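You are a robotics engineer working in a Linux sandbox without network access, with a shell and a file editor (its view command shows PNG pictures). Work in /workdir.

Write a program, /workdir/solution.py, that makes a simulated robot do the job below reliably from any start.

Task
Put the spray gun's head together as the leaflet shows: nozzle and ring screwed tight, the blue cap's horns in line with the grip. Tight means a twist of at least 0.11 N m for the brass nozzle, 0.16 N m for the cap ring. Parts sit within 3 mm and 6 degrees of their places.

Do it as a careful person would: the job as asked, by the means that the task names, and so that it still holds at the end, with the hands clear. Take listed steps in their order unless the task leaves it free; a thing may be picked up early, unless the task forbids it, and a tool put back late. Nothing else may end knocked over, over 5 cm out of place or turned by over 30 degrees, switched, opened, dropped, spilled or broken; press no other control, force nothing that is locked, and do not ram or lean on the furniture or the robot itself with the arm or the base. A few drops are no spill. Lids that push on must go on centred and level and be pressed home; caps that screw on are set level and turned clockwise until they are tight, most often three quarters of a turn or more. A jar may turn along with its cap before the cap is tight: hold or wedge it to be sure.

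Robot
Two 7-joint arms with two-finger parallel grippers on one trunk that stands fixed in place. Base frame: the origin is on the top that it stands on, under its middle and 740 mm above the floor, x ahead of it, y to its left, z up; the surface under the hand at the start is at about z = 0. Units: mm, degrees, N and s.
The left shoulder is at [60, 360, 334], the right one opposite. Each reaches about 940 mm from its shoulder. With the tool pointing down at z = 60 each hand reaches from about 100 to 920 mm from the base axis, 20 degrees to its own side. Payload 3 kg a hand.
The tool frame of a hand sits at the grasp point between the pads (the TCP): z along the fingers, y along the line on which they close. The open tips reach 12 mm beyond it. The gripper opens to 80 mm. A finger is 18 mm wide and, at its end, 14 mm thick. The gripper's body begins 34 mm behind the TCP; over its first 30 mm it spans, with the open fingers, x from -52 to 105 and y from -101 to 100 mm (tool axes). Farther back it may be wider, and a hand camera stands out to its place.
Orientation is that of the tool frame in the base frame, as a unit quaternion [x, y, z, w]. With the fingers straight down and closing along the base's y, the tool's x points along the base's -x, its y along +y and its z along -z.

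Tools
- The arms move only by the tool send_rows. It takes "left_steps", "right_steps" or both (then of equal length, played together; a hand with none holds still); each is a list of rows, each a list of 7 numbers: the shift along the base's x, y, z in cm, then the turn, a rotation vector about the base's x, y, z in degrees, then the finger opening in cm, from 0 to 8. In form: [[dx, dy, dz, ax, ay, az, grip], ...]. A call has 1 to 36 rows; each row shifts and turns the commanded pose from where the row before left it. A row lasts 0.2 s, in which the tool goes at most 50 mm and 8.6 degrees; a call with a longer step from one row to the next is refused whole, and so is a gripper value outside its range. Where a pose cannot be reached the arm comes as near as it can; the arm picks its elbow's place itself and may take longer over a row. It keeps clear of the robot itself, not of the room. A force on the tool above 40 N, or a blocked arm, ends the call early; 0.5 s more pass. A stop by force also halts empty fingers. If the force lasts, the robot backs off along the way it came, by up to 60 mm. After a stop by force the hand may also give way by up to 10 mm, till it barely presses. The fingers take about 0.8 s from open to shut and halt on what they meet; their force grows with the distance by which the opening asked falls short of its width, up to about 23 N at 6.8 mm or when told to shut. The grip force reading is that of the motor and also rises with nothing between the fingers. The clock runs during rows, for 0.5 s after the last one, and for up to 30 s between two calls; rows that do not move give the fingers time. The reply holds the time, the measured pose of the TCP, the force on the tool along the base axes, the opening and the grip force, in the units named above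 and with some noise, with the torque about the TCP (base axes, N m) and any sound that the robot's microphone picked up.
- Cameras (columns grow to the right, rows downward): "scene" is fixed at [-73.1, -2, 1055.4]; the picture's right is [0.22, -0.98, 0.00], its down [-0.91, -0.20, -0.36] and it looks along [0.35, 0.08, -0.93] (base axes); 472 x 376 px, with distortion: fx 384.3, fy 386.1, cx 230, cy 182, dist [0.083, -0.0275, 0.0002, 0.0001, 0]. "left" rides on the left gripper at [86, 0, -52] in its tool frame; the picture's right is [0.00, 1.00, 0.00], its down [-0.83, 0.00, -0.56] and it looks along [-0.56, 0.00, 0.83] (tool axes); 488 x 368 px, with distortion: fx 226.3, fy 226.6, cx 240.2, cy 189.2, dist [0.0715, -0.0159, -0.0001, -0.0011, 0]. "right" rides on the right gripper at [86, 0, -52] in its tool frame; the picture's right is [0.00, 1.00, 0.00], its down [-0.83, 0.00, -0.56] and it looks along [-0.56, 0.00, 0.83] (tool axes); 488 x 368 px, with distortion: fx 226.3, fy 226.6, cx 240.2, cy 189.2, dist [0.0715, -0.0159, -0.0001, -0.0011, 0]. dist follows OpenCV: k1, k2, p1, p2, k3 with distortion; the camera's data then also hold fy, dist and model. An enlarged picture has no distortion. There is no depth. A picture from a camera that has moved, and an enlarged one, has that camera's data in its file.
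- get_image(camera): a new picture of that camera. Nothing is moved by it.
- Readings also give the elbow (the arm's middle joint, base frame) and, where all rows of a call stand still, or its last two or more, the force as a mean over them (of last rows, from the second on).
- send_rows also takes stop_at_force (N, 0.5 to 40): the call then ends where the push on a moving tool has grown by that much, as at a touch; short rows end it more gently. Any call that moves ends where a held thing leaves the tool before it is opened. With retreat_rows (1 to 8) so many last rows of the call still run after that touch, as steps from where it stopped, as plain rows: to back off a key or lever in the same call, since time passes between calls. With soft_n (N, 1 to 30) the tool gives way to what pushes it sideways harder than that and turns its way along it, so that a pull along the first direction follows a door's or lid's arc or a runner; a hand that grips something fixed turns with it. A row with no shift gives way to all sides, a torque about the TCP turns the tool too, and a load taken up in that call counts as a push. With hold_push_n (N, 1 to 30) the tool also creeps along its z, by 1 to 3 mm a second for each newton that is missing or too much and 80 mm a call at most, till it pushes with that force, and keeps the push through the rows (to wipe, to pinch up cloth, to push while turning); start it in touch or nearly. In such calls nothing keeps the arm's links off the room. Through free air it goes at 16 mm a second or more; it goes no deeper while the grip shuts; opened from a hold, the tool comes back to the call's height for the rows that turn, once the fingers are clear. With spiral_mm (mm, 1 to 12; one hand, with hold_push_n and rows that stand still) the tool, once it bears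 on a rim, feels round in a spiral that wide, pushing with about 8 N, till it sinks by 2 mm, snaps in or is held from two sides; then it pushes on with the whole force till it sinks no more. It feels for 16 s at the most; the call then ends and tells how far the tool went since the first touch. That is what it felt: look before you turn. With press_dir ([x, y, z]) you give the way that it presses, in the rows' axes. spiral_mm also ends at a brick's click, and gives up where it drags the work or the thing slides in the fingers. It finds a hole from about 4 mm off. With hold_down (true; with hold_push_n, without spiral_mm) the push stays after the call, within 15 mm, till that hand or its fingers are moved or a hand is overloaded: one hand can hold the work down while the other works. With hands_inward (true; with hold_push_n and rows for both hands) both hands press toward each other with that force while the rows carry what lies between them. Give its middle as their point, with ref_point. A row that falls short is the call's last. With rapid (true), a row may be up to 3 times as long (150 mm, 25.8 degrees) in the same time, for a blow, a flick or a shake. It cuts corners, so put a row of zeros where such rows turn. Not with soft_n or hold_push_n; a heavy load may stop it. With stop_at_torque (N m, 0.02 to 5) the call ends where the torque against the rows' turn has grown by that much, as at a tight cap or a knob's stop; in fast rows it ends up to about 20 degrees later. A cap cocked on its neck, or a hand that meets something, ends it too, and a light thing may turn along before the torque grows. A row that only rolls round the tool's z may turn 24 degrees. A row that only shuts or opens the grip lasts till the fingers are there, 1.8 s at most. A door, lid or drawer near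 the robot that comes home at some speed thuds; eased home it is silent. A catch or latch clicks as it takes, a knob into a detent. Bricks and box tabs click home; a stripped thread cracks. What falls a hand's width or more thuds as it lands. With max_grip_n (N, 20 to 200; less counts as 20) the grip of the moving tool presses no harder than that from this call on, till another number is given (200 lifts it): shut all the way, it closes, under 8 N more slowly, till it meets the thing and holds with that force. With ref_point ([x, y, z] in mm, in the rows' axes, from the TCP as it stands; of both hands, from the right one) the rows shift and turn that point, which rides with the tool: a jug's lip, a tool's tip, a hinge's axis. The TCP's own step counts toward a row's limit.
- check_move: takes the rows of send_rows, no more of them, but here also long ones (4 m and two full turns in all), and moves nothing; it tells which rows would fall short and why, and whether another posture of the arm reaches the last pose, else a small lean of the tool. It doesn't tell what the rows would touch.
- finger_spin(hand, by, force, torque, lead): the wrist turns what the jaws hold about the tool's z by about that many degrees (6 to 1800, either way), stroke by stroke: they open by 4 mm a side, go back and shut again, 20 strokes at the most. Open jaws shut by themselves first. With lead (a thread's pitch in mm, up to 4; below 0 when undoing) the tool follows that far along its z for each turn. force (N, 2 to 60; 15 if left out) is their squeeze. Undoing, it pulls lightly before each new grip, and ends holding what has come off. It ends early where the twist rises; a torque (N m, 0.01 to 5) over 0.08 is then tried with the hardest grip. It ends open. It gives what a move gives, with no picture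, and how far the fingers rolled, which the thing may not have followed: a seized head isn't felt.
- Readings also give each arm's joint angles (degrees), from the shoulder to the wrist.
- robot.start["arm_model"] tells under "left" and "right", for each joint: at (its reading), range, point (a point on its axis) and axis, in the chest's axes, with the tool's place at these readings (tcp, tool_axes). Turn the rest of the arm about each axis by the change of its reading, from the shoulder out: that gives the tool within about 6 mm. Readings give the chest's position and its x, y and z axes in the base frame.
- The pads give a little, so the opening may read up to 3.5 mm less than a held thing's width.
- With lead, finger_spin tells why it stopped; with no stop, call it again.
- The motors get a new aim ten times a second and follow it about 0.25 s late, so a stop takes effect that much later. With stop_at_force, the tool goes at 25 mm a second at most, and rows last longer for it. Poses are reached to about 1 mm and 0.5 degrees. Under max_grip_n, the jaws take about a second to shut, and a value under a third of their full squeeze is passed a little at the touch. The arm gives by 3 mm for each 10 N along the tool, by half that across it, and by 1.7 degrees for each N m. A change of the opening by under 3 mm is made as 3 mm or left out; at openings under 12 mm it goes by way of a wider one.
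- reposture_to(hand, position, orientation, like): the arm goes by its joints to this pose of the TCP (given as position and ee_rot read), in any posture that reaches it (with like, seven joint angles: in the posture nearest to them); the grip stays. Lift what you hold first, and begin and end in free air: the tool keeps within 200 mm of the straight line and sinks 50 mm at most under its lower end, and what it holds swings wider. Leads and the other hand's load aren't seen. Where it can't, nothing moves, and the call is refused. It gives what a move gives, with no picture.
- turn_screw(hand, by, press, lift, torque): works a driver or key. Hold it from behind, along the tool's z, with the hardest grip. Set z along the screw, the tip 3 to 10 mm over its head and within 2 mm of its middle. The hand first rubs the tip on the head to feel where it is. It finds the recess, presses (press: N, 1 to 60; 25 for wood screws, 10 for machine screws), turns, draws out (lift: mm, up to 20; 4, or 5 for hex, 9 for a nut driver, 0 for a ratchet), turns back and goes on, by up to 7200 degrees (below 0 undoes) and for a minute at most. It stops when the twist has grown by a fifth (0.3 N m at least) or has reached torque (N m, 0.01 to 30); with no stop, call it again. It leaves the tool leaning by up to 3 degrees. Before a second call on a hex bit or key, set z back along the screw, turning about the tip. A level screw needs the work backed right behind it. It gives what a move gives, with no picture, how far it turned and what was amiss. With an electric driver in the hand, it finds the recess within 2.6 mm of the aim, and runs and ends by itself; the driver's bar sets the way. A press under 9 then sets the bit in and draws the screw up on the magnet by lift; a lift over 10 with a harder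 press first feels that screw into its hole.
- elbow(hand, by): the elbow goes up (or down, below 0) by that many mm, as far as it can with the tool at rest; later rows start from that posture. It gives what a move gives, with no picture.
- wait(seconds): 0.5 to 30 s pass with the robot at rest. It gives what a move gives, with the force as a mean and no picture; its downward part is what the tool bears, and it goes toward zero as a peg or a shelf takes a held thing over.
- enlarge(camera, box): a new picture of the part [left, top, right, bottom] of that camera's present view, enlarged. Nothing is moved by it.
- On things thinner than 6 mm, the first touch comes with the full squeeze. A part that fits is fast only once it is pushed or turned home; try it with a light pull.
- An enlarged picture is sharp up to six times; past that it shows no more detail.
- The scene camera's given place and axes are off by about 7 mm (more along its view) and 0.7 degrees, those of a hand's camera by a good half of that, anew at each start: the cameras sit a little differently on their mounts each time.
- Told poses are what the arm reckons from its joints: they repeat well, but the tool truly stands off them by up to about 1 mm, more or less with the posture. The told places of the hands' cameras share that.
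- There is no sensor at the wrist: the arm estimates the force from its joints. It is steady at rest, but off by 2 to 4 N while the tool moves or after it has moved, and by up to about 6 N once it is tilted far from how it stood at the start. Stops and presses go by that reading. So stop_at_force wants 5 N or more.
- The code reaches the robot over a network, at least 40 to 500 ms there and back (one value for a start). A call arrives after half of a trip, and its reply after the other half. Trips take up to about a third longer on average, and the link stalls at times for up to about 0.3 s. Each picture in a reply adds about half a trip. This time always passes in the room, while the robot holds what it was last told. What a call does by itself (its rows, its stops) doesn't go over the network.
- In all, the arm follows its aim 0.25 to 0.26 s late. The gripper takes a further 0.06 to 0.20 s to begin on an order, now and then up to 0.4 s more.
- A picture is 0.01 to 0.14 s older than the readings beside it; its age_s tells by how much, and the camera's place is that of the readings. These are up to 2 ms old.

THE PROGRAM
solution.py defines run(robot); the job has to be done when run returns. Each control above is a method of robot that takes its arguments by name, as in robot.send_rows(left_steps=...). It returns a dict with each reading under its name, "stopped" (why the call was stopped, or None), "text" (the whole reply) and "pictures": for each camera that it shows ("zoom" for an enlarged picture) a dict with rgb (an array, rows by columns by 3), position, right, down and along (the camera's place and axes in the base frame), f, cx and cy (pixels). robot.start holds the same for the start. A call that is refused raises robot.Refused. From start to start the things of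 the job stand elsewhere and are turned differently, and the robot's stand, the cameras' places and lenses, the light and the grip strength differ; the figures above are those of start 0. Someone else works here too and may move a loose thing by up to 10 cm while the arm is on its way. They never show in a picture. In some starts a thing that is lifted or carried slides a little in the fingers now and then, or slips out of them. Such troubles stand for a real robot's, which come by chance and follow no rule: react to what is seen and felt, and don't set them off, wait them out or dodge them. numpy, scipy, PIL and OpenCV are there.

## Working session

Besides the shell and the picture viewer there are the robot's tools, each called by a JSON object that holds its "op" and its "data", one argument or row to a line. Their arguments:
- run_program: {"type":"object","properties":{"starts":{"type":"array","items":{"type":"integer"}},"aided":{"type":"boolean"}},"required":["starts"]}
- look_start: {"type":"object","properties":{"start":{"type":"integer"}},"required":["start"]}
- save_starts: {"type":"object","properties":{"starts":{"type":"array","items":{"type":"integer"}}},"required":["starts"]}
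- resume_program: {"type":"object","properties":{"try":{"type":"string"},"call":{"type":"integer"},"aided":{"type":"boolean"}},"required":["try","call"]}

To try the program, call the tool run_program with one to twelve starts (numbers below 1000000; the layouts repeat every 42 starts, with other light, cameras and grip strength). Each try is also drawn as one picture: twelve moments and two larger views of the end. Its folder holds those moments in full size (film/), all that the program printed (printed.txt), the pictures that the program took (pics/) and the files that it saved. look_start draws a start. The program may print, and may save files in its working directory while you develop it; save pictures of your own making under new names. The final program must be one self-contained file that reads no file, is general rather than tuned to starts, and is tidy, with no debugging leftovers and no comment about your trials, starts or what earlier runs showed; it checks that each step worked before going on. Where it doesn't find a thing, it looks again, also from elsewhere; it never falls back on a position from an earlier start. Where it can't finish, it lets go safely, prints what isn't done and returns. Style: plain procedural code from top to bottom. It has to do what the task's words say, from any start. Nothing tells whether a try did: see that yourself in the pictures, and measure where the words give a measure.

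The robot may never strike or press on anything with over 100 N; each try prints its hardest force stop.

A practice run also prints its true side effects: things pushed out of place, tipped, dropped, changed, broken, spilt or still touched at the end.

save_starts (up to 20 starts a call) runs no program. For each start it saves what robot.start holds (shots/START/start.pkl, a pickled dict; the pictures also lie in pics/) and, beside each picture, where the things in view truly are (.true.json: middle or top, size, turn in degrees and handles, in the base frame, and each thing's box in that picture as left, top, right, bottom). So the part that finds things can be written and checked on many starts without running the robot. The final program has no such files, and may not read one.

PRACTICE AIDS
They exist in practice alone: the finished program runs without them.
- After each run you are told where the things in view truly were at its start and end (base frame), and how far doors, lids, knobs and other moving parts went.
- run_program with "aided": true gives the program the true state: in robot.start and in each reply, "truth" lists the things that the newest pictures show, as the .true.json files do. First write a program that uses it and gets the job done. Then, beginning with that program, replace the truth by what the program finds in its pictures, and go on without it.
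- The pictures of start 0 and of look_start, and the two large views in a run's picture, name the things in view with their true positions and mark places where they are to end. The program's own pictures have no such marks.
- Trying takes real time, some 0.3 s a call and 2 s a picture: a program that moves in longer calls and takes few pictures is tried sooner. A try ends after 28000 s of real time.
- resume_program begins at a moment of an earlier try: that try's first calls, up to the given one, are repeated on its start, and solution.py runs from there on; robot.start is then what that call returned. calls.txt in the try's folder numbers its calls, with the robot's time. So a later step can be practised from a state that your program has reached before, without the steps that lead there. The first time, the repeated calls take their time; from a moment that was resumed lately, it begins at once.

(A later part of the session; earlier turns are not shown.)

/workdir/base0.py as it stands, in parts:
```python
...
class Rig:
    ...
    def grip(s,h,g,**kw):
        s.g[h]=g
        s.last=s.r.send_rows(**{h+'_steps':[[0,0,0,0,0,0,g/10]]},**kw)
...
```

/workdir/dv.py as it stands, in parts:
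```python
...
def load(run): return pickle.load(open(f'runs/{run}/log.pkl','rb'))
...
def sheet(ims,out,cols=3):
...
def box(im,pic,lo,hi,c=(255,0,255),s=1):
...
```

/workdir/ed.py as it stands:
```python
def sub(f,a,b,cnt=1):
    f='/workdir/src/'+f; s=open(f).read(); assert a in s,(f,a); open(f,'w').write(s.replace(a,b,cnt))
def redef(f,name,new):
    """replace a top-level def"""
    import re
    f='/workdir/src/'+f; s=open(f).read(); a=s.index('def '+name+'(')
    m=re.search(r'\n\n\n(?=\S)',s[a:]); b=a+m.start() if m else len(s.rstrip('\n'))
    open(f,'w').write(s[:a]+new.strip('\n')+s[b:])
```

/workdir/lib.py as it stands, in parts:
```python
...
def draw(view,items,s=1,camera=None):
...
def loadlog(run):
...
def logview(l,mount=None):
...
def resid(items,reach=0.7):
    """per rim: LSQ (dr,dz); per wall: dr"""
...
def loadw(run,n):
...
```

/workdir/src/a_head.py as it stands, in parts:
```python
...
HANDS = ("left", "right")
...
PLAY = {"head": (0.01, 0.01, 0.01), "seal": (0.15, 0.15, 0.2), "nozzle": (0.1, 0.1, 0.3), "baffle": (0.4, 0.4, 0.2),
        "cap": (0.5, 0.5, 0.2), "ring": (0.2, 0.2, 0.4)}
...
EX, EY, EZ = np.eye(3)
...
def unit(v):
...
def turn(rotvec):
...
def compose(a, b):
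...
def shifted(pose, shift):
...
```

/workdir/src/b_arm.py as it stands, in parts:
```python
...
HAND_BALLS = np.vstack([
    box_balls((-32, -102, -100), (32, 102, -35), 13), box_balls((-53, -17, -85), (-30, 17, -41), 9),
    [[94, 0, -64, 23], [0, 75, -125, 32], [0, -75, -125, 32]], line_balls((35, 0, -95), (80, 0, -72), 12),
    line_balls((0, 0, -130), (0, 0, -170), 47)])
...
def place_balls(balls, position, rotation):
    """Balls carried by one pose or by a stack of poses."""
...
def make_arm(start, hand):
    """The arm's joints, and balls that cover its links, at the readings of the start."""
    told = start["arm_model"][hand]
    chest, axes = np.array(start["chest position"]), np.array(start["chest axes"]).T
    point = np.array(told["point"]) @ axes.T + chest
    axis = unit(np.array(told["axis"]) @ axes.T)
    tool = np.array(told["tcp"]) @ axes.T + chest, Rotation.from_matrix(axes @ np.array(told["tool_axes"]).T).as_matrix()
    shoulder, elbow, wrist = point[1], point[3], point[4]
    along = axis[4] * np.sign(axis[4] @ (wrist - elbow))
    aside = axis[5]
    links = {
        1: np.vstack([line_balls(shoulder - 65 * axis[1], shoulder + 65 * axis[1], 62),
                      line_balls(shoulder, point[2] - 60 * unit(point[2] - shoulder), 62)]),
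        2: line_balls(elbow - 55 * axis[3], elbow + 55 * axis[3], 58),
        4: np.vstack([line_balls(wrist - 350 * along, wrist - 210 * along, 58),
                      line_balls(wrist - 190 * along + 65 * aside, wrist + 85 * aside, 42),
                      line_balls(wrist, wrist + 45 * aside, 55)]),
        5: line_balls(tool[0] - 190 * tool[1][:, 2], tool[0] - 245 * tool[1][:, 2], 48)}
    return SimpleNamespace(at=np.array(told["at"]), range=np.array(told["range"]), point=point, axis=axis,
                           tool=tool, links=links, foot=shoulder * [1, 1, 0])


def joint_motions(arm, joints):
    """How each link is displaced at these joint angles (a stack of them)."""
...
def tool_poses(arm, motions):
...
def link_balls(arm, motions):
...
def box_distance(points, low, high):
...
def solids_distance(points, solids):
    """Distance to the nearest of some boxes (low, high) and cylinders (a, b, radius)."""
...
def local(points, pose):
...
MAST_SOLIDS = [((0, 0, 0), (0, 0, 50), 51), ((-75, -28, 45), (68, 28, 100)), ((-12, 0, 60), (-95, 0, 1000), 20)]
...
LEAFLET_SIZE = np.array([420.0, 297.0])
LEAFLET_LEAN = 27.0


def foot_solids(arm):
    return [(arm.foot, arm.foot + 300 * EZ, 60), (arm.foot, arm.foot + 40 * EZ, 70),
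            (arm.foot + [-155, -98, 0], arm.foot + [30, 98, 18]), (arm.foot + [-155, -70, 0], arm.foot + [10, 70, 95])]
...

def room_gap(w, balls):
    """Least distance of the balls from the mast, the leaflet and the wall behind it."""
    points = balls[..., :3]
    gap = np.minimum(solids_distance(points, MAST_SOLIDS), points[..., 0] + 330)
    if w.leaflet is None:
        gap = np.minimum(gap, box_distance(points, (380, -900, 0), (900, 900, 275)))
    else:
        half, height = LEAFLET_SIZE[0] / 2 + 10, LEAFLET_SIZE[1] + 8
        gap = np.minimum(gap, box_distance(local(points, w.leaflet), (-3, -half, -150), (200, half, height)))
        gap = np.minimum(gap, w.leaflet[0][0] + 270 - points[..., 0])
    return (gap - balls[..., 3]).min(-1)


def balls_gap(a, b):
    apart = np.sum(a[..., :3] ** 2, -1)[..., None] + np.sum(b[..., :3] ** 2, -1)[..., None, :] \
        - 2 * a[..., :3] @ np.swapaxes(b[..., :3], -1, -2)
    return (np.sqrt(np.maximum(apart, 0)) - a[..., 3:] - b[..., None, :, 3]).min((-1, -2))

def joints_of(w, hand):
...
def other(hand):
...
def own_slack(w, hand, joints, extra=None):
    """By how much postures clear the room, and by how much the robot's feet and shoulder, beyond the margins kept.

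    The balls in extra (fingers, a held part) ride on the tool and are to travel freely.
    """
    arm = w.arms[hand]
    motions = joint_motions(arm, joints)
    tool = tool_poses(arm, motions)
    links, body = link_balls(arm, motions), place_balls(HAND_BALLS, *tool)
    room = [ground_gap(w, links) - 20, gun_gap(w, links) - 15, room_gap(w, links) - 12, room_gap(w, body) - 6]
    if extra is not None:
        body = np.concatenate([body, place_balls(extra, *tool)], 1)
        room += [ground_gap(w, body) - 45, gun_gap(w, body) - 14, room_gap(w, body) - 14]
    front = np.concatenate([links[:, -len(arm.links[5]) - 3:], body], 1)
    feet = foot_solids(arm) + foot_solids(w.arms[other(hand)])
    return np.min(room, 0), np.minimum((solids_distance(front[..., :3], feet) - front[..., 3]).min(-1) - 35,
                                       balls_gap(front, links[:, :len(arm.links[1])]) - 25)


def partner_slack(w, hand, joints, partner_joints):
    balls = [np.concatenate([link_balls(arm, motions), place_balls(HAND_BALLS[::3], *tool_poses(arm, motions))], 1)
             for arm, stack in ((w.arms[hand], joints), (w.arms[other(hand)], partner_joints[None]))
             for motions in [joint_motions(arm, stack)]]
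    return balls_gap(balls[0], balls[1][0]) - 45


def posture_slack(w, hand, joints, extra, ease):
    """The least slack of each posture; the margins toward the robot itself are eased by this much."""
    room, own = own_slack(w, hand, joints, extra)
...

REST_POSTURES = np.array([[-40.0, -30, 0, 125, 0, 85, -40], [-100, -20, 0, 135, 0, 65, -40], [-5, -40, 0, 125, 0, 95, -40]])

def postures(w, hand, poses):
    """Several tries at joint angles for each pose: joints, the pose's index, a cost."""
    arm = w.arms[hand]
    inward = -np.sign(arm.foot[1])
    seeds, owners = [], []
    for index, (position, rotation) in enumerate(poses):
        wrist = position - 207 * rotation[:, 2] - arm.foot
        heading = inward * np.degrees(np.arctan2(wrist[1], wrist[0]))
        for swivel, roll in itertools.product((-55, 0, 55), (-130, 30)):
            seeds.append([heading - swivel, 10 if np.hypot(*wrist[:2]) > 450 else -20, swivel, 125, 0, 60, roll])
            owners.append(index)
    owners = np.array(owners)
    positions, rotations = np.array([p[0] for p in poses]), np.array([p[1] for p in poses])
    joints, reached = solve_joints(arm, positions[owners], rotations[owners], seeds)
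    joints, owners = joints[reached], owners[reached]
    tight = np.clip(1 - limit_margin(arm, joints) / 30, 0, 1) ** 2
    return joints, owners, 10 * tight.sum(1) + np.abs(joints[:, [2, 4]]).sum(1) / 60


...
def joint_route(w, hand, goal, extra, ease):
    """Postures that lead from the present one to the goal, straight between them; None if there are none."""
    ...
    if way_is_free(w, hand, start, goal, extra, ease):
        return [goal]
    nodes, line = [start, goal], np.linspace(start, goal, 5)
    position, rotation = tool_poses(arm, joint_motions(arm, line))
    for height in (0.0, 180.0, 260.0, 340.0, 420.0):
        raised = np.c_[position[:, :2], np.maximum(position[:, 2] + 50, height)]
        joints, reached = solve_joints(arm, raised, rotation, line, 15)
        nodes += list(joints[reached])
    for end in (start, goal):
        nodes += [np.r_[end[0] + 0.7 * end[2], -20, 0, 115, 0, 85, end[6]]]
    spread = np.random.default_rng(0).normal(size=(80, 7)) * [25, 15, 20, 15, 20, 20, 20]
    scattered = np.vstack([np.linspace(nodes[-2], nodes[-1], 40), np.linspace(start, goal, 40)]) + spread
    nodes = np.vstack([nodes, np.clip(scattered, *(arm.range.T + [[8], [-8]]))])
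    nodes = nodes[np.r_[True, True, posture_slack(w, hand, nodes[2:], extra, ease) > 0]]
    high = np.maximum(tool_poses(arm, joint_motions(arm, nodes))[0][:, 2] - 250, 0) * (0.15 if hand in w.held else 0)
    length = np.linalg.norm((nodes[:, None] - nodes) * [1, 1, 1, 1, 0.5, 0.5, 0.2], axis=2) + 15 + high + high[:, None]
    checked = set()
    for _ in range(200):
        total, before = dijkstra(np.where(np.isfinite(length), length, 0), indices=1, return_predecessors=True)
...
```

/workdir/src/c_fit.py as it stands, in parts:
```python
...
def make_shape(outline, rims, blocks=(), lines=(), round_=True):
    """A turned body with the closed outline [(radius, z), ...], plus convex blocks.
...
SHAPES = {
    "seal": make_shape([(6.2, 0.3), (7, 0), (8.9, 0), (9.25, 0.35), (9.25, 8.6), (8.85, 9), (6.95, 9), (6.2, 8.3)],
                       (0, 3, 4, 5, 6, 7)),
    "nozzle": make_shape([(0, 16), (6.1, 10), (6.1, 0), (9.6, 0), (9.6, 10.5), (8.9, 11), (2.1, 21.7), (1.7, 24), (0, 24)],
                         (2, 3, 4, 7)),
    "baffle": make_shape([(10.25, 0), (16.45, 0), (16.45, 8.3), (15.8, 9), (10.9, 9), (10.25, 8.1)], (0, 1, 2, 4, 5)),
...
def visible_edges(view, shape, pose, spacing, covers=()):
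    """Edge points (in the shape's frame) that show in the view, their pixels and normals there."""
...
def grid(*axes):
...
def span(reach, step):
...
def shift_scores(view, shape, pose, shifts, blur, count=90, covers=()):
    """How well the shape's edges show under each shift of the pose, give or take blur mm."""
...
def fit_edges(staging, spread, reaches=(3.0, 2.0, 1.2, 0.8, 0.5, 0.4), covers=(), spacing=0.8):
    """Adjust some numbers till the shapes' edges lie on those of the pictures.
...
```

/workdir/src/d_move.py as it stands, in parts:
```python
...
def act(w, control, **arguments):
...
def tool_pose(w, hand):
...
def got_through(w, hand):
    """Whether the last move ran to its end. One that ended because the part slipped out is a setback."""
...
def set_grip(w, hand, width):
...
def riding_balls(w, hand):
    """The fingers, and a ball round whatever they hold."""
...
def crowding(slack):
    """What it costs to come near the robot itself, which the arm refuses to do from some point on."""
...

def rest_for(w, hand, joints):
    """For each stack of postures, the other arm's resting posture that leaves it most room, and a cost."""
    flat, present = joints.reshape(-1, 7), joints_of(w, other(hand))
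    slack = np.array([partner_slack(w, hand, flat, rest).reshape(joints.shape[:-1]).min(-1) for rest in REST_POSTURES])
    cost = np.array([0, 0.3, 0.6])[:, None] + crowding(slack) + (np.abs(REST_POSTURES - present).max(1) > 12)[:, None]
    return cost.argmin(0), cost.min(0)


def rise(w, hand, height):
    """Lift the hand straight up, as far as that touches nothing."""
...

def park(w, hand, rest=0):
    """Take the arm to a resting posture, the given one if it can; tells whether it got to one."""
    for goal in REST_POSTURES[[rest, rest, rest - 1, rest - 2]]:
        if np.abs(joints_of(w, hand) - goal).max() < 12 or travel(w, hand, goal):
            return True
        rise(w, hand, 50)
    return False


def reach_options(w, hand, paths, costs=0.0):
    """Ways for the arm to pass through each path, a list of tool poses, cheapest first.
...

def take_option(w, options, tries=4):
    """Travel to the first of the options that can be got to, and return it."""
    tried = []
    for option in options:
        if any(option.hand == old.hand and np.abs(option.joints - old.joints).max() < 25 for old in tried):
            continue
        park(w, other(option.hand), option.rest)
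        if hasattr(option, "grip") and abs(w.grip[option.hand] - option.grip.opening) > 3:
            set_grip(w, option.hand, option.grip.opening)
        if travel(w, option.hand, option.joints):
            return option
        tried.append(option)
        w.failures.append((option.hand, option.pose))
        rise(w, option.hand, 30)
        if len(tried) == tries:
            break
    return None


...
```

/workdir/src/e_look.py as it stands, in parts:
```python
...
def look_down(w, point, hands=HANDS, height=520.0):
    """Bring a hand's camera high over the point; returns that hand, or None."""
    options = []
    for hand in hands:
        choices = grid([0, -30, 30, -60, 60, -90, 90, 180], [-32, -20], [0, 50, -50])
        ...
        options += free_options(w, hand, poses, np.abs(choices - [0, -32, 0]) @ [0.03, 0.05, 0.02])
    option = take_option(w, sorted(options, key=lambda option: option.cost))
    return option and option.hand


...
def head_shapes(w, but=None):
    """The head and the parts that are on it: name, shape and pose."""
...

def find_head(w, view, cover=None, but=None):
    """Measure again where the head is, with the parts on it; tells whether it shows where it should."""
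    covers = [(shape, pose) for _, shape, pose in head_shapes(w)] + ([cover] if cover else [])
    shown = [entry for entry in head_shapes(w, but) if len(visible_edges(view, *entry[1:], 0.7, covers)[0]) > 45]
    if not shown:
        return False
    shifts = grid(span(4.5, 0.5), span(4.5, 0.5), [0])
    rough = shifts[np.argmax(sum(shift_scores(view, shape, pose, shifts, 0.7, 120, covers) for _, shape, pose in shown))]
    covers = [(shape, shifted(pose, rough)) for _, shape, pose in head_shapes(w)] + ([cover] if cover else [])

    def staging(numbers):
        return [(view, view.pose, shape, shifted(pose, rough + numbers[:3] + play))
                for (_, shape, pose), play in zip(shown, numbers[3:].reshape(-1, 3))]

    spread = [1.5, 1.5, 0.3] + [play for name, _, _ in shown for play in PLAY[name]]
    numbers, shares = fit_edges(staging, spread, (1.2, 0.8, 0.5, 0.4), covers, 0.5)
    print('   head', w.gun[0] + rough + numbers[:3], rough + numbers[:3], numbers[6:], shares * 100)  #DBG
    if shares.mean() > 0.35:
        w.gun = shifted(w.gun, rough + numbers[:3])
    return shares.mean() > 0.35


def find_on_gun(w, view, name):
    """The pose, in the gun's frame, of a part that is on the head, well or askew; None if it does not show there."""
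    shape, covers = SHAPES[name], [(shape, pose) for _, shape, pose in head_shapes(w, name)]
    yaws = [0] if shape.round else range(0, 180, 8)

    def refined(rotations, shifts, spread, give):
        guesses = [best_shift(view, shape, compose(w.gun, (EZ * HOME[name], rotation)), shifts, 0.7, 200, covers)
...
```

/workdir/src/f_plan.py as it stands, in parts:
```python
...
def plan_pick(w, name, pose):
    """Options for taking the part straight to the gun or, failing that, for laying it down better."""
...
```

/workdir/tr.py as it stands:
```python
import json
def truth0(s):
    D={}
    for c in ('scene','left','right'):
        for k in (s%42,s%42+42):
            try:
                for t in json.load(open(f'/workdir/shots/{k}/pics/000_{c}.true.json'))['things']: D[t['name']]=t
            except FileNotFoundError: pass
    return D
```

```bash
cd /workdir && python3 - <<'E'
from lib import *
from tr import truth0
import collections
c=collections.defaultdict(list)
for s in range(42):
    T=truth0(s)
    g=T.get('spray gun'); b=T.get('spray gun work board')
    c[(g['centre'][0]+20,g['centre'][1]-13) if g else tuple(b['centre'][:2]) if b else None].append(s)
print(dict(c))
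st=pickle.load(open('shots/7/start.pkl','rb'))
arm=make_arm(st,'right'); print(arm.range)
Q=np.array([[-40.0, -30, 0, 125, 0, 85, -40],[-40,-45,0,140,0,85,-40],[-40,-50,0,150,0,80,-40],[-40,-60,0,150,0,90,-40],[-40,-35,0,150,0,65,-40],[-40,-25,0,155,0,50,-40]])
m=joint_motions(arm,Q); p,r=tool_poses(arm,m); lb=link_balls(arm,m)
for q,pp,l in zip(Q,p,lb): print(q,pp,'rad',np.hypot(*(pp-arm.foot)[:2]).round(),'ymin',(l[:,1]-l[:,3]).min().round(),'xmin',(l[:,0]-l[:,3]).min().round(),'ymax',(l[:,1]+l[:,3]).max().round())
E
python3 - <<'E'
import pickle,glob
for s in range(42):
    st=pickle.load(open(f'/workdir/shots/{s}/start.pkl','rb')); print(s,[round(x) for x in st['left_position']],[round(x) for x in st['right_position']],end='; ')
E
```

```text
{None: [0, 2, 5, 6, 8, 13, 17, 19, 23, 32], (330.0, 0.0): [1, 7, 9, 10, 12, 15, 18, 20, 22, 25, 30, 35, 36], (280.0, 50.0): [3, 26, 29], (330.0, 100.0): [4, 16, 27, 33, 34], (280.0, -50.0): [11], (330.0, -100.0): [14], (330.0, 150.0): [21], (280.0, -350.0): [24], (330.0, 50.0): [28, 38, 40], (280.0, 0.0): [31, 39], (330.0, -50.0): [37], (230.0, 0.0): [41]}
[[-164.  164.]
 [ -99.   99.]
 [-164.  164.]
 [   6.  174.]
 [-164.  164.]
 [ -33.  179.]
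 [-209.  119.]]
[-40. -30.   0. 125.   0.  85. -40.] [ 359.78 -611.44  490.79] rad 391.0 ymin -659.0 xmin -100.0 ymax -204.0
[-40. -45.   0. 140.   0.  85. -40.] [ 299.6  -560.93  457.65] rad 313.0 ymin -609.0 xmin -160.0 ymax -154.0
[-40. -50.   0. 150.   0.  80. -40.] [ 283.38 -547.32  408.03] rad 291.0 ymin -595.0 xmin -178.0 ymax -138.0
[-40. -60.   0. 150.   0.  90. -40.] [ 243.65 -513.98  439.09] rad 240.0 ymin -562.0 xmin -211.0 ymax -110.0
[-40. -35.   0. 150.   0.  65. -40.] [ 333.76 -589.59  345.8 ] rad 357.0 ymin -638.0 xmin -120.0 ymax -187.0
[-40. -25.   0. 155.   0.  50. -40.] [ 348.47 -601.92  264.77] rad 376.0 ymin -650.0 xmin -85.0 ymax -222.0
0 [447, 314, 427] [572, -122, 386]; 1 [551, 155, 394] [553, -246, 433]; 2 [608, 291, 400] [572, -278, 433]; 3 [476, 196, 377] [553, -223, 427]; 4 [526, 349, 368] [521, -113, 353]; 5 [562, 258, 436] [534, -168, 417]; 6 [526, 306, 400] [589, -186, 411]; 7 [483, 254, 436] [553, -134, 352]; 8 [564, 129, 438] [523, -348, 440]; 9 [543, 221, 372] [555, -246, 360]; 10 [520, 131, 341] [580, -357, 366]; 11 [484, 35, 413] [477, -392, 392]; 12 [597, 332, 429] [533, -169, 368]; 13 [618, 216, 430] [502, -190, 420]; 14 [574, 136, 369] [435, -386, 374]; 15 [541, 235, 410] [482, -198, 410]; 16 [422, 523, 356] [485, -4, 413]; 17 [586, 239, 428] [607, -185, 364]; 18 [450, 338, 331] [480, -75, 402]; 19 [595, 166, 379] [588, -351, 422]; 20 [483, 43, 380] [460, -330, 433]; 21 [500, 487, 355] [521, -12, 376]; 22 [489, 227, 386] [622, -245, 370]; 23 [491, 296, 357] [644, -165, 403]; 24 [483, -44, 390] [362, -394, 335]; 25 [650, 250, 384] [502, -188, 330]; 26 [499, 343, 383] [474, -101, 418]; 27 [387, 400, 405] [485, 5, 334]; 28 [477, 302, 338] [546, -149, 402]; 29 [465, 295, 333] [480, -66, 413]; 30 [516, 92, 349] [565, -345, 390]; 31 [483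, 45, 435] [447, -327, 356]; 32 [565, 402, 430] [585, -102, 357]; 33 [417, 354, 397] [680, -43, 333]; 34 [520, 358, 341] [483, -48, 420]; 35 [480, 69, 430] [419, -386, 428]; 36 [480, 73, 405] [464, -333, 405]; 37 [607, 150, 332] [505, -300, 343]; 38 [433, 282, 350] [621, -159, 412]; 39 [567, 53, 356] [441, -410, 358]; 40 [587, 223, 427] [453, -245, 337]; 41 [472, 110, 380] [532, -238, 414]; 
```

```bash
cd /workdir && python3 - <<'E'
from lib import *
st,log=loadlog('026_start3')
ims=[]
for l in log:
    if l['n'] in (204,223,242,244,246,252,264,272):
        v=logview(l); items=[(SHAPES['head'],l['gun'])]+[(SHAPES[n],compose(l['gun'],p)) for n,p in l['seated'].items()]
        ims.append(v.rgb)
sheet(ims,'pics/s1.png',4)
E
```

```text
(no output)
```

View /workdir/pics/s1.png

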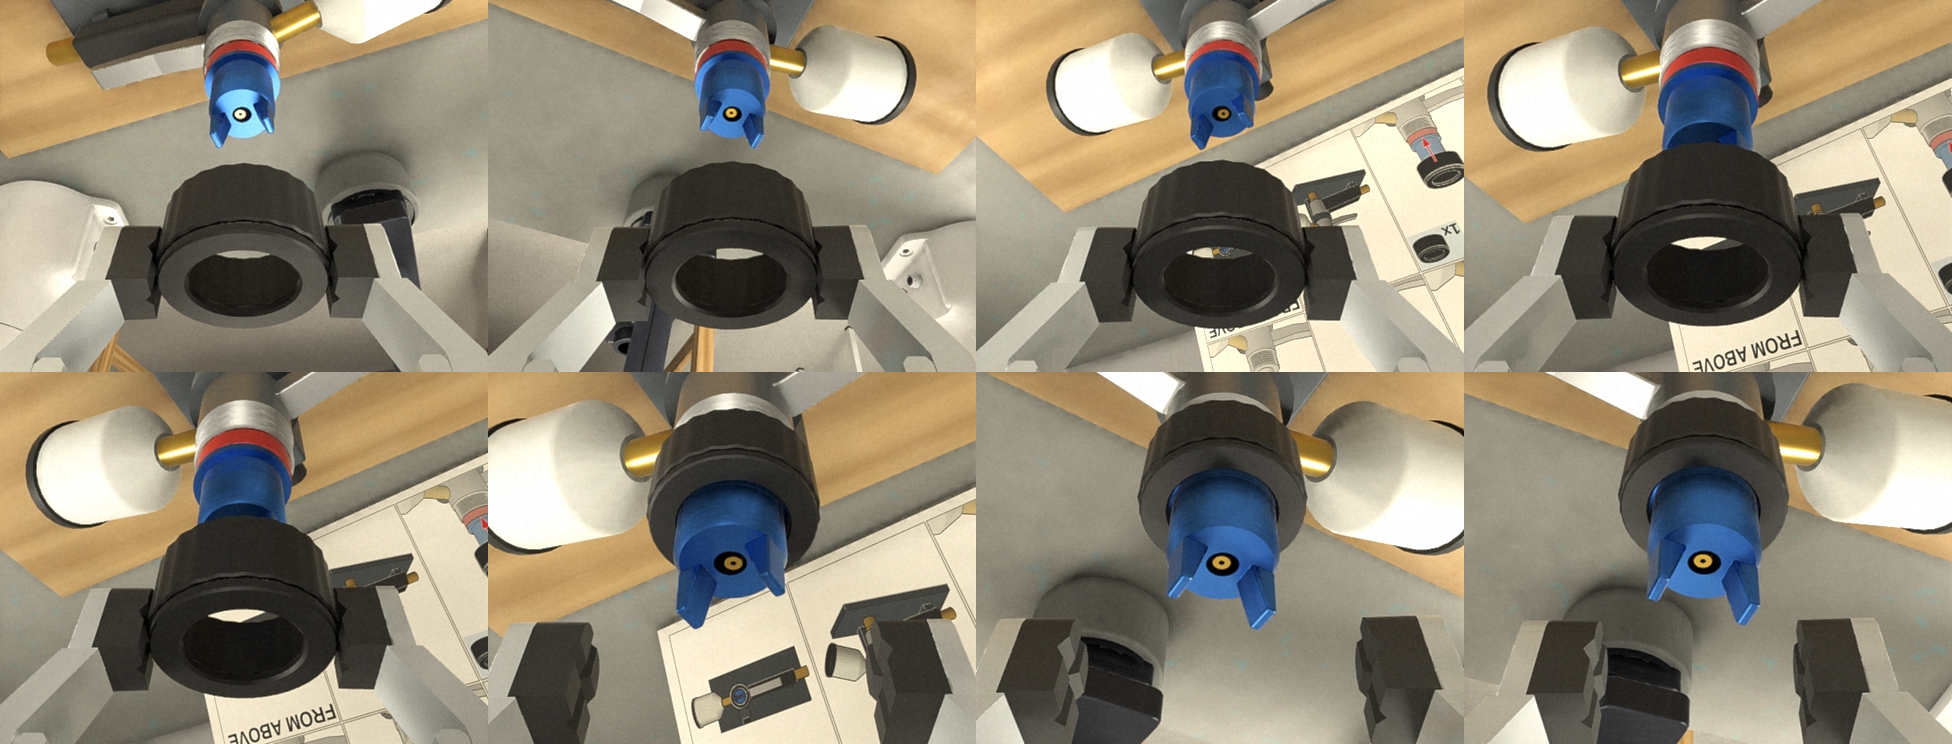

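```bash
cd /workdir && cat > v12.py <<'E'
from lib import *
import lib
st,log=loadlog('026_start3')
ims=[]
for l in log:
    if l['n'] in (204,223,242):
        v=logview(l); w=SimpleNamespace(gun=l['gun'],seated=l['seated']); h=l['camera']
        print(w.gun[0],{k:p[0] for k,p in w.seated.items()})
        cover=(SHAPES['ring'],compose(v.tool,l['held'][h]))
        covers=[(s,p) for _,s,p in head_shapes(w)]+[cover]
        def ov():
            covers=[(s,p) for _,s,p in head_shapes(w)]+[cover]
            im=cv2.resize(v.rgb,None,fx=3,fy=3,interpolation=cv2.INTER_CUBIC)
            for _,s,p in head_shapes(w):
                _,px,n=visible_edges(v,s,p,0.8,covers)
                for q in (px+.5)*3-.5: cv2.circle(im,tuple(np.int32(q*16)),16,(0,255,0),-1,cv2.LINE_AA,4)
            return im[:520,500:1000]
        ims.append(ov())
        shifts = grid(span(4.5, 0.5), span(4.5, 0.5), [0])
        for n,s,p in head_shapes(w):
            sc=shift_scores(v,s,p,shifts,0.7,120,covers); print(n,len(visible_edges(v,s,p,.7,covers)[0]),shifts[sc.argmax()],sc.max().round(2))
        find_head(w,v,cover); ims.append(ov())
sheet(ims[::2]+ims[1::2],'pics/s1.png',3)
E
python3 v12.py
```

```text
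[259.61  43.87 149.34] {'seal': array([0., 0., 0.]), 'nozzle': array([0.  , 0.  , 8.83]), 'baffle': array([0., 0., 0.]), 'cap': array([0., 0., 9.])}
head 196 [-4.5  1.   0. ] 0.95
seal 0 [-4.5 -4.5  0. ] 0.0
nozzle 61 [3.5 3.5 0. ] 0.66
baffle 169 [ 0.  -0.5  0. ] 0.99
cap 597 [ 0.5 -0.5  0. ] 0.83
   head [257.24  44.93 149.54] [-2.37  1.06  0.19] [-0.02  0.01  0.14 -0.49 -0.25  0.04  1.15 -1.33 -0.05] [33.35 26.73 34.9  35.45]
[259.61  43.87 149.34] {'seal': array([0., 0., 0.]), 'nozzle': array([0.  , 0.  , 8.83]), 'baffle': array([0., 0., 0.]), 'cap': array([0., 0., 9.])}
head 196 [-4. -2.  0.] 0.87
seal 0 [-4.5 -4.5  0. ] 0.0
nozzle 61 [-3. -2.  0.] 0.62
baffle 169 [0. 0. 0.] 0.98
cap 597 [ 0.  -0.5  0. ] 0.81
   head [258.36  42.77 149.  ] [-1.25 -1.1  -0.34] [-0.02 -0.01  0.13  0.13  0.16 -0.02  0.53  0.22 -0.22] [43.15 11.61 38.44 39.3 ]
[259.61  43.87 149.34] {'seal': array([0., 0., 0.]), 'nozzle': array([0.  , 0.  , 8.83]), 'baffle': array([0., 0., 0.]), 'cap': array([0., 0., 9.])}
head 196 [ 4.5 -1.5  0. ] 0.95
seal 0 [-4.5 -4.5  0. ] 0.0
nozzle 59 [ 2.  -1.5  0. ] 0.62
baffle 170 [-0.5  1.   0. ] 0.99
cap 595 [-1.   0.5  0. ] 0.74
   head [262.38  42.32 149.16] [ 2.77 -1.55 -0.18] [-0.03  0.04 -0.29 -0.36 -0.07 -0.04 -0.92  0.25 -0.08] [39.8  39.92 70.4  24.61]
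```

View /workdir/pics/s1.png

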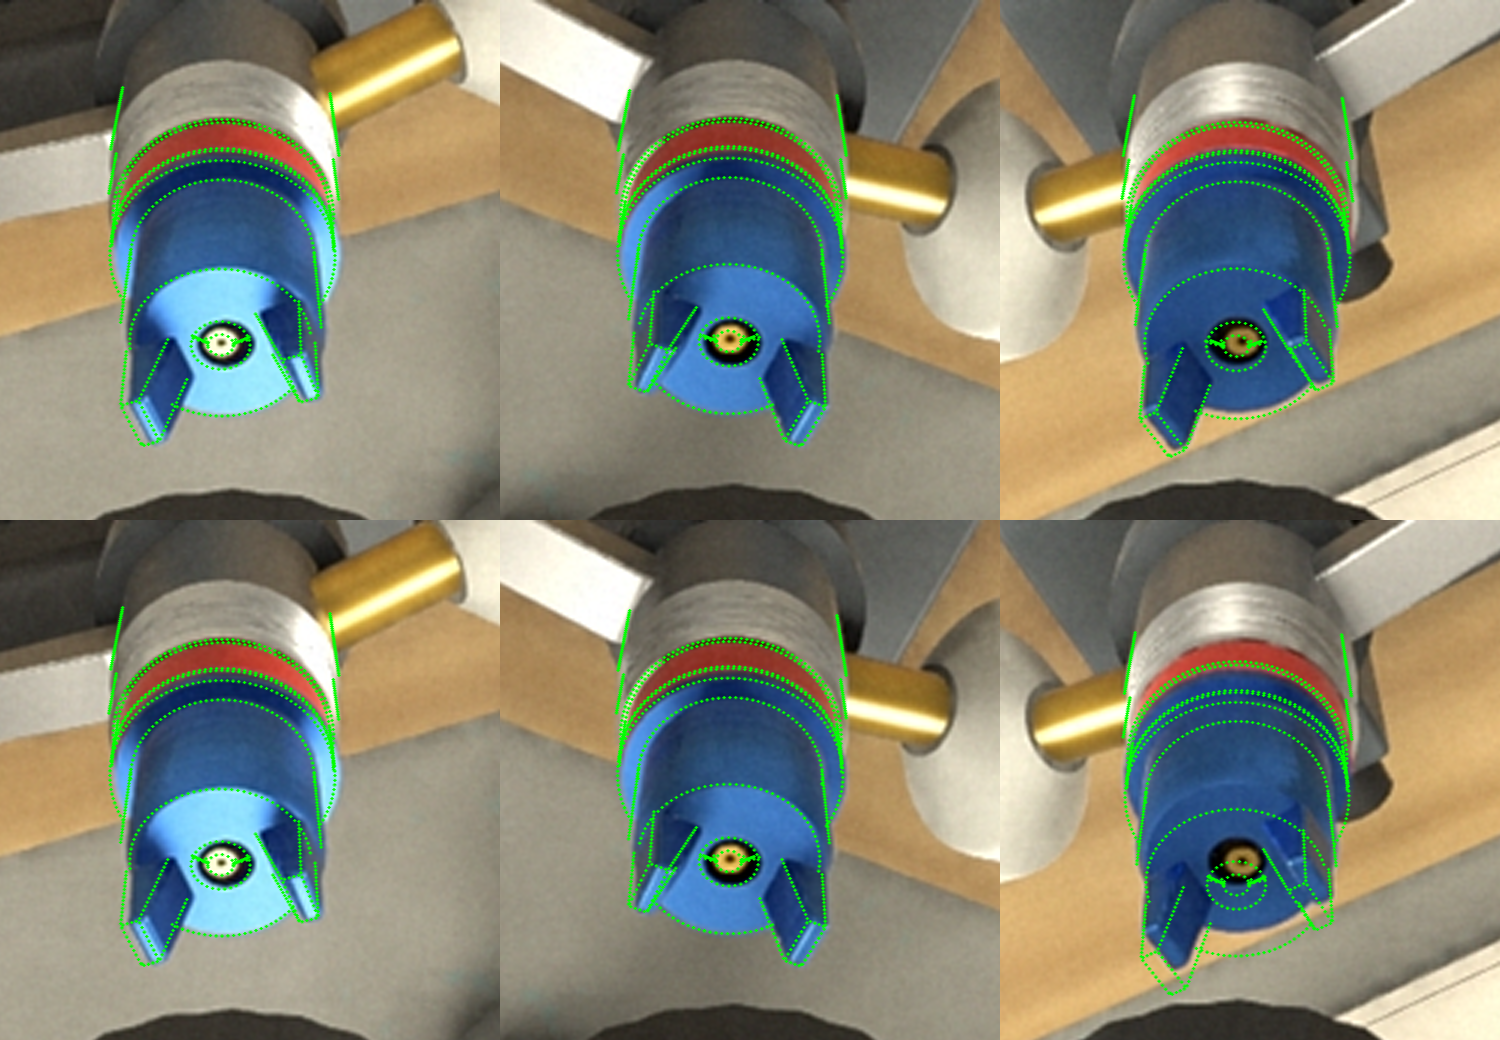

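```bash
cd /workdir && grep SNAP runs/026_start3/dbg.txt | tr '\n' ' '; grep SNAP runs/026_start7/dbg.txt | tr '\n' ' '; cat > t7.py <<'E'
from lib import *
import sys
for run,n,name in (('026_start3',171,'ring'),('026_start7',172,'cap')):
    w=loadw(run,n)
    opts=plan_pick(w,name,w.parts[name])
    seen=[]
    for o in opts:
        if any(o.hand==p.hand and np.abs(o.joints-p.joints).max()<25 for p in seen): continue
        seen.append(o)
        room,own=own_slack(w,o.hand,o.joints[None])
        print(o.hand,o.joints.round(),'cost %.1f grip %.1f'%(o.cost,o.grip.cost),'rest',o.rest,'room,own',room.round(),own.round(),'partner',[partner_slack(w,o.hand,o.joints[None],r).round()[0] for r in REST_POSTURES])
        if len(seen)>9: break
    print([ (h,min([o.cost for o in opts if o.hand==h]+[99])) for h in HANDS])
w=loadw('026_start7',172)
arm=w.arms['right']; m=joint_motions(arm,np.array([[-75.,-12,4,123,-2,69,-35],[-68,-25,-2,130,-1,75,-39]])); b=link_balls(arm,m)
lamp=w.board[0]*[1,1,0]+[-25,-850,405],turn(EZ*-36)@turn(EY*-10)
print((box_distance(local(b[...,:3],lamp),(0,-850,0),(380,0,900))-b[...,3]).min(-1))
E
python3 t7.py
```

```text
SNAP 20 11.5 SNAP 71 98.8 SNAP 73 100.2 SNAP 73 100.2 SNAP 87 135.0 SNAP 111 177.3 SNAP 113 178.7 SNAP 120 258.8 SNAP 126 277.0 SNAP 146 313.7 SNAP 148 315.1 SNAP 148 315.1 SNAP 167 356.9 SNAP 170 359.5 SNAP 170 359.5 SNAP 180 384.2 SNAP 188 402.9 SNAP 205 437.5 SNAP 224 472.0 SNAP 250 519.9 SNAP 252 521.3 SNAP 264 622.0 SNAP 19 6.5 SNAP 37 41.0 SNAP 39 42.1 SNAP 39 42.1 SNAP 52 71.2 SNAP 71 121.6 SNAP 98 169.7 SNAP 101 171.8 SNAP 113 264.8 SNAP 119 282.7 SNAP 133 307.6 SNAP 170 364.8 SNAP 172 365.9 SNAP 172 365.9 SNAP 190 399.3 SNAP 214 442.5 SNAP 216 443.6 SNAP 216 443.6 SNAP 235 473.1 SNAP 237 474.2 SNAP 249 576.7 Traceback (most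 recent call last):
  File "/workdir/t7.py", line 4, in <module>
    w=loadw(run,n)
  File "/workdir/lib.py", line 45, in loadw
    w=SimpleNamespace(robot=None,**pickle.loads(d['snaps'][n]))
                                                ~~~~~~~~~~^^^
KeyError: 171
```

```bash
cd /workdir && sed -i "s/'026_start3',171/'026_start3',170/" t7.py && python3 t7.py
```

```text
left [70. 46.  1. 87. -7. 60. 10.] cost 6.4 grip 0.5 rest 0 room,own [80.] [40.] partner [np.float64(25.0), np.float64(18.0), np.float64(52.0)]
left [  71.   46.   -0.   87.   -6.   60. -140.] cost 6.4 grip 0.5 rest 0 room,own [78.] [57.] partner [np.float64(25.0), np.float64(18.0), np.float64(52.0)]
left [73. 46. -2. 87. -5. 60. 39.] cost 6.4 grip 0.5 rest 0 room,own [73.] [57.] partner [np.float64(23.0), np.float64(18.0), np.float64(50.0)]
left [  73.   46.   -3.   87.   -4.   60. -111.] cost 6.4 grip 0.5 rest 0 room,own [71.] [88.] partner [np.float64(23.0), np.float64(18.0), np.float64(50.0)]
left [ 67.  46.   4.  87. -10.  60. -18.] cost 6.4 grip 0.5 rest 0 room,own [89.] [46.] partner [np.float64(28.0), np.float64(18.0), np.float64(55.0)]
left [ 76.  46.  -7.  87.  -1.  60. -83.] cost 6.5 grip 0.5 rest 0 room,own [61.] [88.] partner [np.float64(20.0), np.float64(18.0), np.float64(47.0)]
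left [75. 46. -5. 87. -2. 60. 68.] cost 6.5 grip 0.5 rest 0 room,own [65.] [48.] partner [np.float64(21.0), np.float64(18.0), np.float64(48.0)]
left [  69.   46.    3.   87.   -9.   60. -169.] cost 6.5 grip 0.5 rest 0 room,own [85.] [40.] partner [np.float64(27.0), np.float64(18.0), np.float64(54.0)]
left [ 64.  46.   8.  87. -13.  61. -46.] cost 6.5 grip 0.5 rest 0 room,own [100.] [75.] partner [np.float64(30.0), np.float64(18.0), np.float64(57.0)]
left [78. 46. -9. 87.  1. 60. 96.] cost 7.1 grip 0.5 rest 0 room,own [56.] [35.] partner [np.float64(19.0), np.float64(18.0), np.float64(46.0)]
[('left', np.float64(6.380671829597138)), ('right', np.float64(8.094333030534587))]
left [  66.   76.   16.   33.  -19.   91. -188.] cost 15.9 grip 3.8 rest 1 room,own [71.] [48.] partner [np.float64(33.0), np.float64(19.0), np.float64(69.0)]
left [  80.   69.   -9.   46.   -6.   83. -186.] cost 17.3 grip 4.2 rest 2 room,own [31.] [14.] partner [np.float64(-19.0), np.float64(-32.0), np.float64(17.0)]
right [  1.  11. -19. 163.  63.  52.   6.] cost 19.0 grip 3.0 rest 0 room,own [115.] [55.] partner [np.float64(438.0), np.float64(448.0), np.float64(421.0)]
left [  56.   67.   35.   59.  -46.   80. -171.] cost 19.1 grip 5.0 rest 2 room,own [116.] [10.] partner [np.float64(-1.0), np.float64(-23.0), np.float64(34.0)]
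right [-55.  12.  34. 165.  54.  43.  12.] cost 19.3 grip 3.0 rest 0 room,own [115.] [55.] partner [np.float64(464.0), np.float64(476.0), np.float64(451.0)]
right [  11.    2.  -15.  166.   45.   38. -141.] cost 20.5 grip 3.8 rest 0 room,own [117.] [73.] partner [np.float64(424.0), np.float64(428.0), np.float64(423.0)]
right [ -41.    3.   36.  167.   42.   37. -139.] cost 21.1 grip 3.8 rest 0 room,own [117.] [73.] partner [np.float64(438.0), np.float64(441.0), np.float64(438.0)]
right [ 52.  31. -64. 156.  67.  76.  12.] cost 21.3 grip 5.2 rest 0 room,own [116.] [76.] partner [np.float64(360.0), np.float64(342.0), np.float64(406.0)]
right [  96.   -9. -104.  168.   31.   33. -131.] cost 22.5 grip 3.8 rest 0 room,own [117.] [45.] partner [np.float64(479.0), np.float64(484.0), np.float64(482.0)]
right [  4.   4. -12. 165.  47.  42.  35.] cost 22.9 grip 6.7 rest 0 room,own [119.] [74.] partner [np.float64(433.0), np.float64(435.0), np.float64(422.0)]
[('left', np.float64(15.943892706832358)), ('right', np.float64(19.037374639403552))]
[-10.34  41.76]
```

```bash
cd /workdir && python3 - <<'E'
from ed import *
# ---- room model
sub('b_arm.py','''LEAFLET_LEAN = 27.0
''','''LEAFLET_LEAN = 27.0
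# The studio lamp that hangs over the table's right end: its near lower corner in the board's frame, and its box.
LAMP_CORNER = np.array([-25.0, -850, 400]), turn(EZ * -36) @ turn(EY * -10)
LAMP_BOX = (0, -850, 0), (380, 0, 900)
''')
redef('b_arm.py','room_gap','''
def room_gap(w, balls):
    """Least distance of the balls from the mast, the lamp, the leaflet and the wall behind it."""
    points = balls[..., :3]
    gaps = [solids_distance(points, MAST_SOLIDS), points[..., 0] + 330]
    if w.gun is None:
        gaps.append(box_distance(points, (100, -2000, 380), (900, -660, 2000)))
    else:
        gaps.append(box_distance(local(points - w.board[0], LAMP_CORNER), *LAMP_BOX) - 20)
    if w.leaflet is None:
        gaps.append(box_distance(points, (380, -900, 0), (900, 900, 275)))
    else:
        half, height = LEAFLET_SIZE[0] / 2 + 10, LEAFLET_SIZE[1] + 8
        gaps += [box_distance(local(points, w.leaflet), (-3, -half, -150), (200, half, height)),
                 w.leaflet[0][0] + 270 - points[..., 0]]
    return (np.min(gaps, 0) - balls[..., 3]).min(-1)
''')
sub('b_arm.py','''    if extra is not None:
        body = np''','''    room += [np.abs(joints - blocked)[:, :4].max(1) - 10 for blocked in arm.blocked]
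    if extra is not None:
        body = np''')
sub('b_arm.py','''tool=tool, links=links, foot=shoulder * [1, 1, 0])''','''tool=tool, links=links, foot=shoulder * [1, 1, 0], blocked=[])''')
sub('b_arm.py','''"""The arm's joints, and balls that cover its links, at the readings of the start."""''','''"""The arm's joints, and balls that cover its links, at the readings of the start.

    blocked collects the postures at which the arm has met something.
    """''')
redef('b_arm.py','partner_slack','''
def partner_slack(w, hand, joints, partner_joints):
    """By how much postures clear the other arm, beyond the margins that the robot keeps."""
    balls = [np.concatenate([link_balls(arm, motions), place_balls(HAND_BALLS[::3], *tool_poses(arm, motions))], 1)
             for arm, stack in ((w.arms[hand], joints), (w.arms[other(hand)], partner_joints[None]))
             for motions in [joint_motions(arm, stack)]]
    balls[1][0, :len(w.arms[hand].links[1]), 3] += 30
    return balls_gap(balls[0], balls[1][0]) - 45
''')
sub('b_arm.py','[[-40.0, -30, 0, 125, 0, 85, -40], [-100','[[-40.0, -45, 0, 140, 0, 85, -40], [-100')
sub('b_arm.py','''    return joints, owners, 10 * tight.sum(1) + np.abs(joints[:, [2, 4]]).sum(1) / 60''',
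'''    straight_wrist = np.clip(1 - joints[:, 5] / 25, 0, 1)
    return joints, owners, 10 * tight.sum(1) + 8 * straight_wrist + np.abs(joints[:, [2, 4]]).sum(1) / 60''')
sub('b_arm.py','''        nodes += [np.r_[end[0] + 0.7 * end[2], -20, 0, 115, 0, 85, end[6]]]
''','''        nodes += [np.r_[end[0] + 0.7 * end[2], -20, 0, 115, 0, 85, end[6]]]
''')
sub('b_arm.py','''    for end in (start, goal):
        nodes += [np.r_[end[0] + 0.7 * end[2], -20, 0, 115, 0, 85, end[6]]]
''','''    for folded in ([-55, 0, 148, 0, 85], [-20, 0, 115, 0, 85]):
        nodes += [np.r_[end[0] + 0.7 * end[2], folded, end[6]] for end in (start, goal)]
''')
# ---- moving
redef('d_move.py','travel','''
def reposture(w, hand, joints):
    """Go straight to a posture by the joints; tells whether the arm set out."""
    arm = w.arms[hand]
    position, rotation = tool_poses(arm, joint_motions(arm, joints[None]))
    try:
        act(w, "reposture_to", hand=hand, position=position[0].tolist(),
            orientation=Rotation.from_matrix(rotation[0]).as_quat().tolist(), like=joints.tolist())
    except w.robot.Refused:
        line = np.linspace(joints_of(w, hand), joints, 12)  #DBG
        print('   refused', hand, joints.round(), 'own', own_slack(w, hand, line)[1].round()[[0, -1]], own_slack(w, hand, line)[1].min().round(), 'partner', partner_slack(w, hand, line, joints_of(w, other(hand))).round()[[0, -1]], partner_slack(w, hand, line, joints_of(w, other(hand))).min().round())  #DBG
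        return False
    reached = tool_pose(w, hand)[0]
    w.aim[hand] = position[0] if np.linalg.norm(position[0] - reached) < 1.5 else reached
    return True


def travel(w, hand, goal):
    """Take the arm to a posture by a free route; tells whether it arrived. It backs off whatever it meets."""
    extra = riding_balls(w, hand)
    route = joint_route(w, hand, goal, extra, 0) or joint_route(w, hand, goal, extra, 25)
    for posture in route or ():
        pieces = int(np.max(np.abs(posture - joints_of(w, hand)) / [50, 50, 50, 50, 70, 70, 170])) + 1
        for joints in np.linspace(joints_of(w, hand), posture, pieces + 1)[1:]:
            before = joints_of(w, hand)
            if not reposture(w, hand, joints):
                return False
            if not got_through(w, hand):
                w.arms[hand].blocked.append(joints_of(w, hand) + 8 * unit(joints - before))
                reposture(w, hand, before)
                return False
    if route is None: print('NO ROUTE', hand, joints_of(w, hand), goal)  #DBG
    return route is not None
''')
sub('d_move.py','''def rest_for(w''','''def free_rests(w, hand):
    return own_slack(w, hand, REST_POSTURES)[0] > 0


def rest_for(w''')
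sub('d_move.py','''    cost = np.array([0, 0.3, 0.6])[:, None] + crowding(slack) + (np.abs(REST_POSTURES - present).max(1) > 12)[:, None]
''','''    cost = np.where(free_rests(w, other(hand)), [0, 0.6, 0.3], np.inf) + (np.abs(REST_POSTURES - present).max(1) > 12)
    cost = cost[:, None] + crowding(slack)
''')
redef('d_move.py','park','''
def park(w, hand, rest=0):
    """Take the arm to a resting posture, the given one if it can; tells whether it got to one."""
    order = [rest, rest, rest - 1, rest - 2]
    for goal in REST_POSTURES[order][free_rests(w, hand)[order]]:
        if np.abs(joints_of(w, hand) - goal).max() < 12 or travel(w, hand, goal):
            return True
        rise(w, hand, 50)
    return False
''')
redef('d_move.py','take_option','''
def take_option(w, options, tries=5):
    """Travel to the cheapest of the options that can be got to, and return it."""
    for _ in range(tries):
        if not options:
            break
        option = min(options, key=lambda option: option.cost)
        park(w, other(option.hand), option.rest)
        if hasattr(option, "grip") and abs(w.grip[option.hand] - option.grip.opening) > 3:
            set_grip(w, option.hand, option.grip.opening)
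        if travel(w, option.hand, option.joints):
            return option
        w.failures.append((option.hand, option.pose))
        rise(w, option.hand, 30)
        options = [rest for rest in options if rest.hand != option.hand or np.abs(rest.joints - option.joints).max() > 25]
        for rest in options:
            if rest.hand == option.hand:
                rest.cost += 2 + 3 * (np.abs(rest.joints - option.joints)[:5].max() < 20)
    return None
''')
sub('e_look.py','take_option(w, sorted(options, key=lambda option: option.cost))','take_option(w, options)')
sub('g_job.py','take_option(w, sorted(options, key=lambda option: option.cost))','take_option(w, options)')
redef('e_look.py','find_head','''
def find_head(w, view, cover=None, but=None):
    """Measure again where the head is, with the parts on it; tells whether it shows where it should."""
    def covers(shift):
        return [(shape, shifted(pose, shift)) for _, shape, pose in head_shapes(w)] + ([cover] if cover else [])

    counts = np.array([len(visible_edges(view, shape, pose, 0.7, covers(0))[0]) for _, shape, pose in head_shapes(w, but)])
    shown, weights = list(itertools.compress(head_shapes(w, but), counts > 45)), counts[counts > 45]
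    if not shown:
        return False

    def refined(rough):
        def staging(numbers):
            return [(view, view.pose, shape, shifted(pose, rough + numbers[:3] + play))
                    for (_, shape, pose), play in zip(shown, numbers[3:].reshape(-1, 3))]

        spread = [1.5, 1.5, 0.3] + [play for name, _, _ in shown for play in PLAY[name]]
        numbers, shares = fit_edges(staging, spread, (1.2, 0.8, 0.5, 0.4), covers(rough), 0.5)
        return np.sum(shares * weights) / weights.sum(), rough + numbers[:3]

    shifts = grid(span(4.5, 0.5), span(4.5, 0.5), [0])
    scores = weights @ [shift_scores(view, shape, pose, shifts, 0.7, 120, covers(0)) for _, shape, pose in shown]
    share, shift = max(refined(np.zeros(3)), refined(shifts[scores.argmax()]), key=lambda fit: fit[0])
    print('   head', w.gun[0] + shift, shift, round(share, 2))  #DBG
    if share > 0.4:
        w.gun = shifted(w.gun, shift)
    return share > 0.4
''')
E
python3 v12.py | grep "   head"
cat > v13.py <<'E'
from lib import *
items=[]
for run in ('026_start3','026_start0','026_start1','026_start7'):
    st,log=loadlog(run)
    for l in log:
        if l['by'] in('look_at_head','locate','fit_part') or True:
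            if l['seated'] and list(l['seated'])==['seal'] and 'dist' not in l['pic'] and np.linalg.norm(l['pic']['position']-l['gun'][0])<170 and not l['held']:
                v=logview(l); w=SimpleNamespace(gun=l['gun'],seated=l['seated']); find_head(w,v)
                sh=make_shape([(0, -40), (19, -40), (19, -15), (18, -15), (18, -1), (17, 0), (6, 0), (6, 15), (4.6, 16),(1.2, 16), (1.2, 22.5), (0.5, 27), (0, 27)], (3,5, 8))
                items.append((v,v.pose,sh,w.gun))
resid(items,1.2)
sheet([draw(v,[(s,p)],1) for v,_,s,p in items],'pics/s1.png',4)
E
python3 v13.py
```

```text
   head [259.76  43.68 149.13] [ 0.15 -0.19 -0.22] 0.59
   head [259.55  43.59 148.72] [-0.06 -0.27 -0.63] 0.65
   head [259.63  44.69 148.85] [ 0.02  0.83 -0.49] 0.61
   head [259.37  44.76 149.33] [-0.35 -0.51  0.09] 0.57
   head [260.66  94.96 148.74] [-0.08 -0.19 -0.03] 0.7
   head [309.96  -5.22 148.68] [-0.07 -0.    0.14] 0.63
   head [309.41  -4.93 148.98] [-0.19 -0.17  0.19] 0.67
   ('rim', 17.0, 0.0) dr,dz [ 0.05 -0.14] n 745 q 0.78 inl 0.35
   ('rim', 18.0, -15.0) dr,dz [ 0.93 -0.92] n 431 q 0.92 inl 0.76
   ('rim', 4.6, 16.0) dr,dz [-0.02  0.06] n 209 q 0.63 inl 0.39
   ('wall', 1.2, 16.0, 22.5, 'hi') dr,dz [0.03 0.  ] n 56 q 0.74 inl 0.24
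   ('wall', 1.2, 16.0, 22.5, 'lo') dr,dz [0.14 0.  ] n 56 q 0.86 inl 0.44
   ('wall', 1.2, 22.5, 27.0, 'hi') dr,dz [-0.06  0.  ] n 40 q 0.63 inl 0.24
   ('wall', 1.2, 22.5, 27.0, 'lo') dr,dz [-0.06  0.  ] n 40 q 0.73 inl 0.41
   ('wall', 18.0, -15.0, -1.0, 'hi') dr,dz [-0.06  0.  ] n 120 q 0.87 inl 0.70
   ('wall', 18.0, -15.0, -1.0, 'lo') dr,dz [0.66 0.  ] n 112 q 0.77 inl 0.31
   ('wall', 19.0, -40.0, -15.0, 'hi') dr,dz [-0.1  0. ] n 208 q 0.81 inl 0.55
   ('wall', 19.0, -40.0, -15.0, 'lo') dr,dz [-0.07  0.  ] n 200 q 0.60 inl 0.39
   ('wall', 6.0, 0.0, 15.0, 'hi') dr,dz [-0.03  0.  ] n 128 q 0.81 inl 0.53
   ('wall', 6.0, 0.0, 15.0, 'lo') dr,dz [-0.2  0. ] n 120 q 0.29 inl 0.12
```

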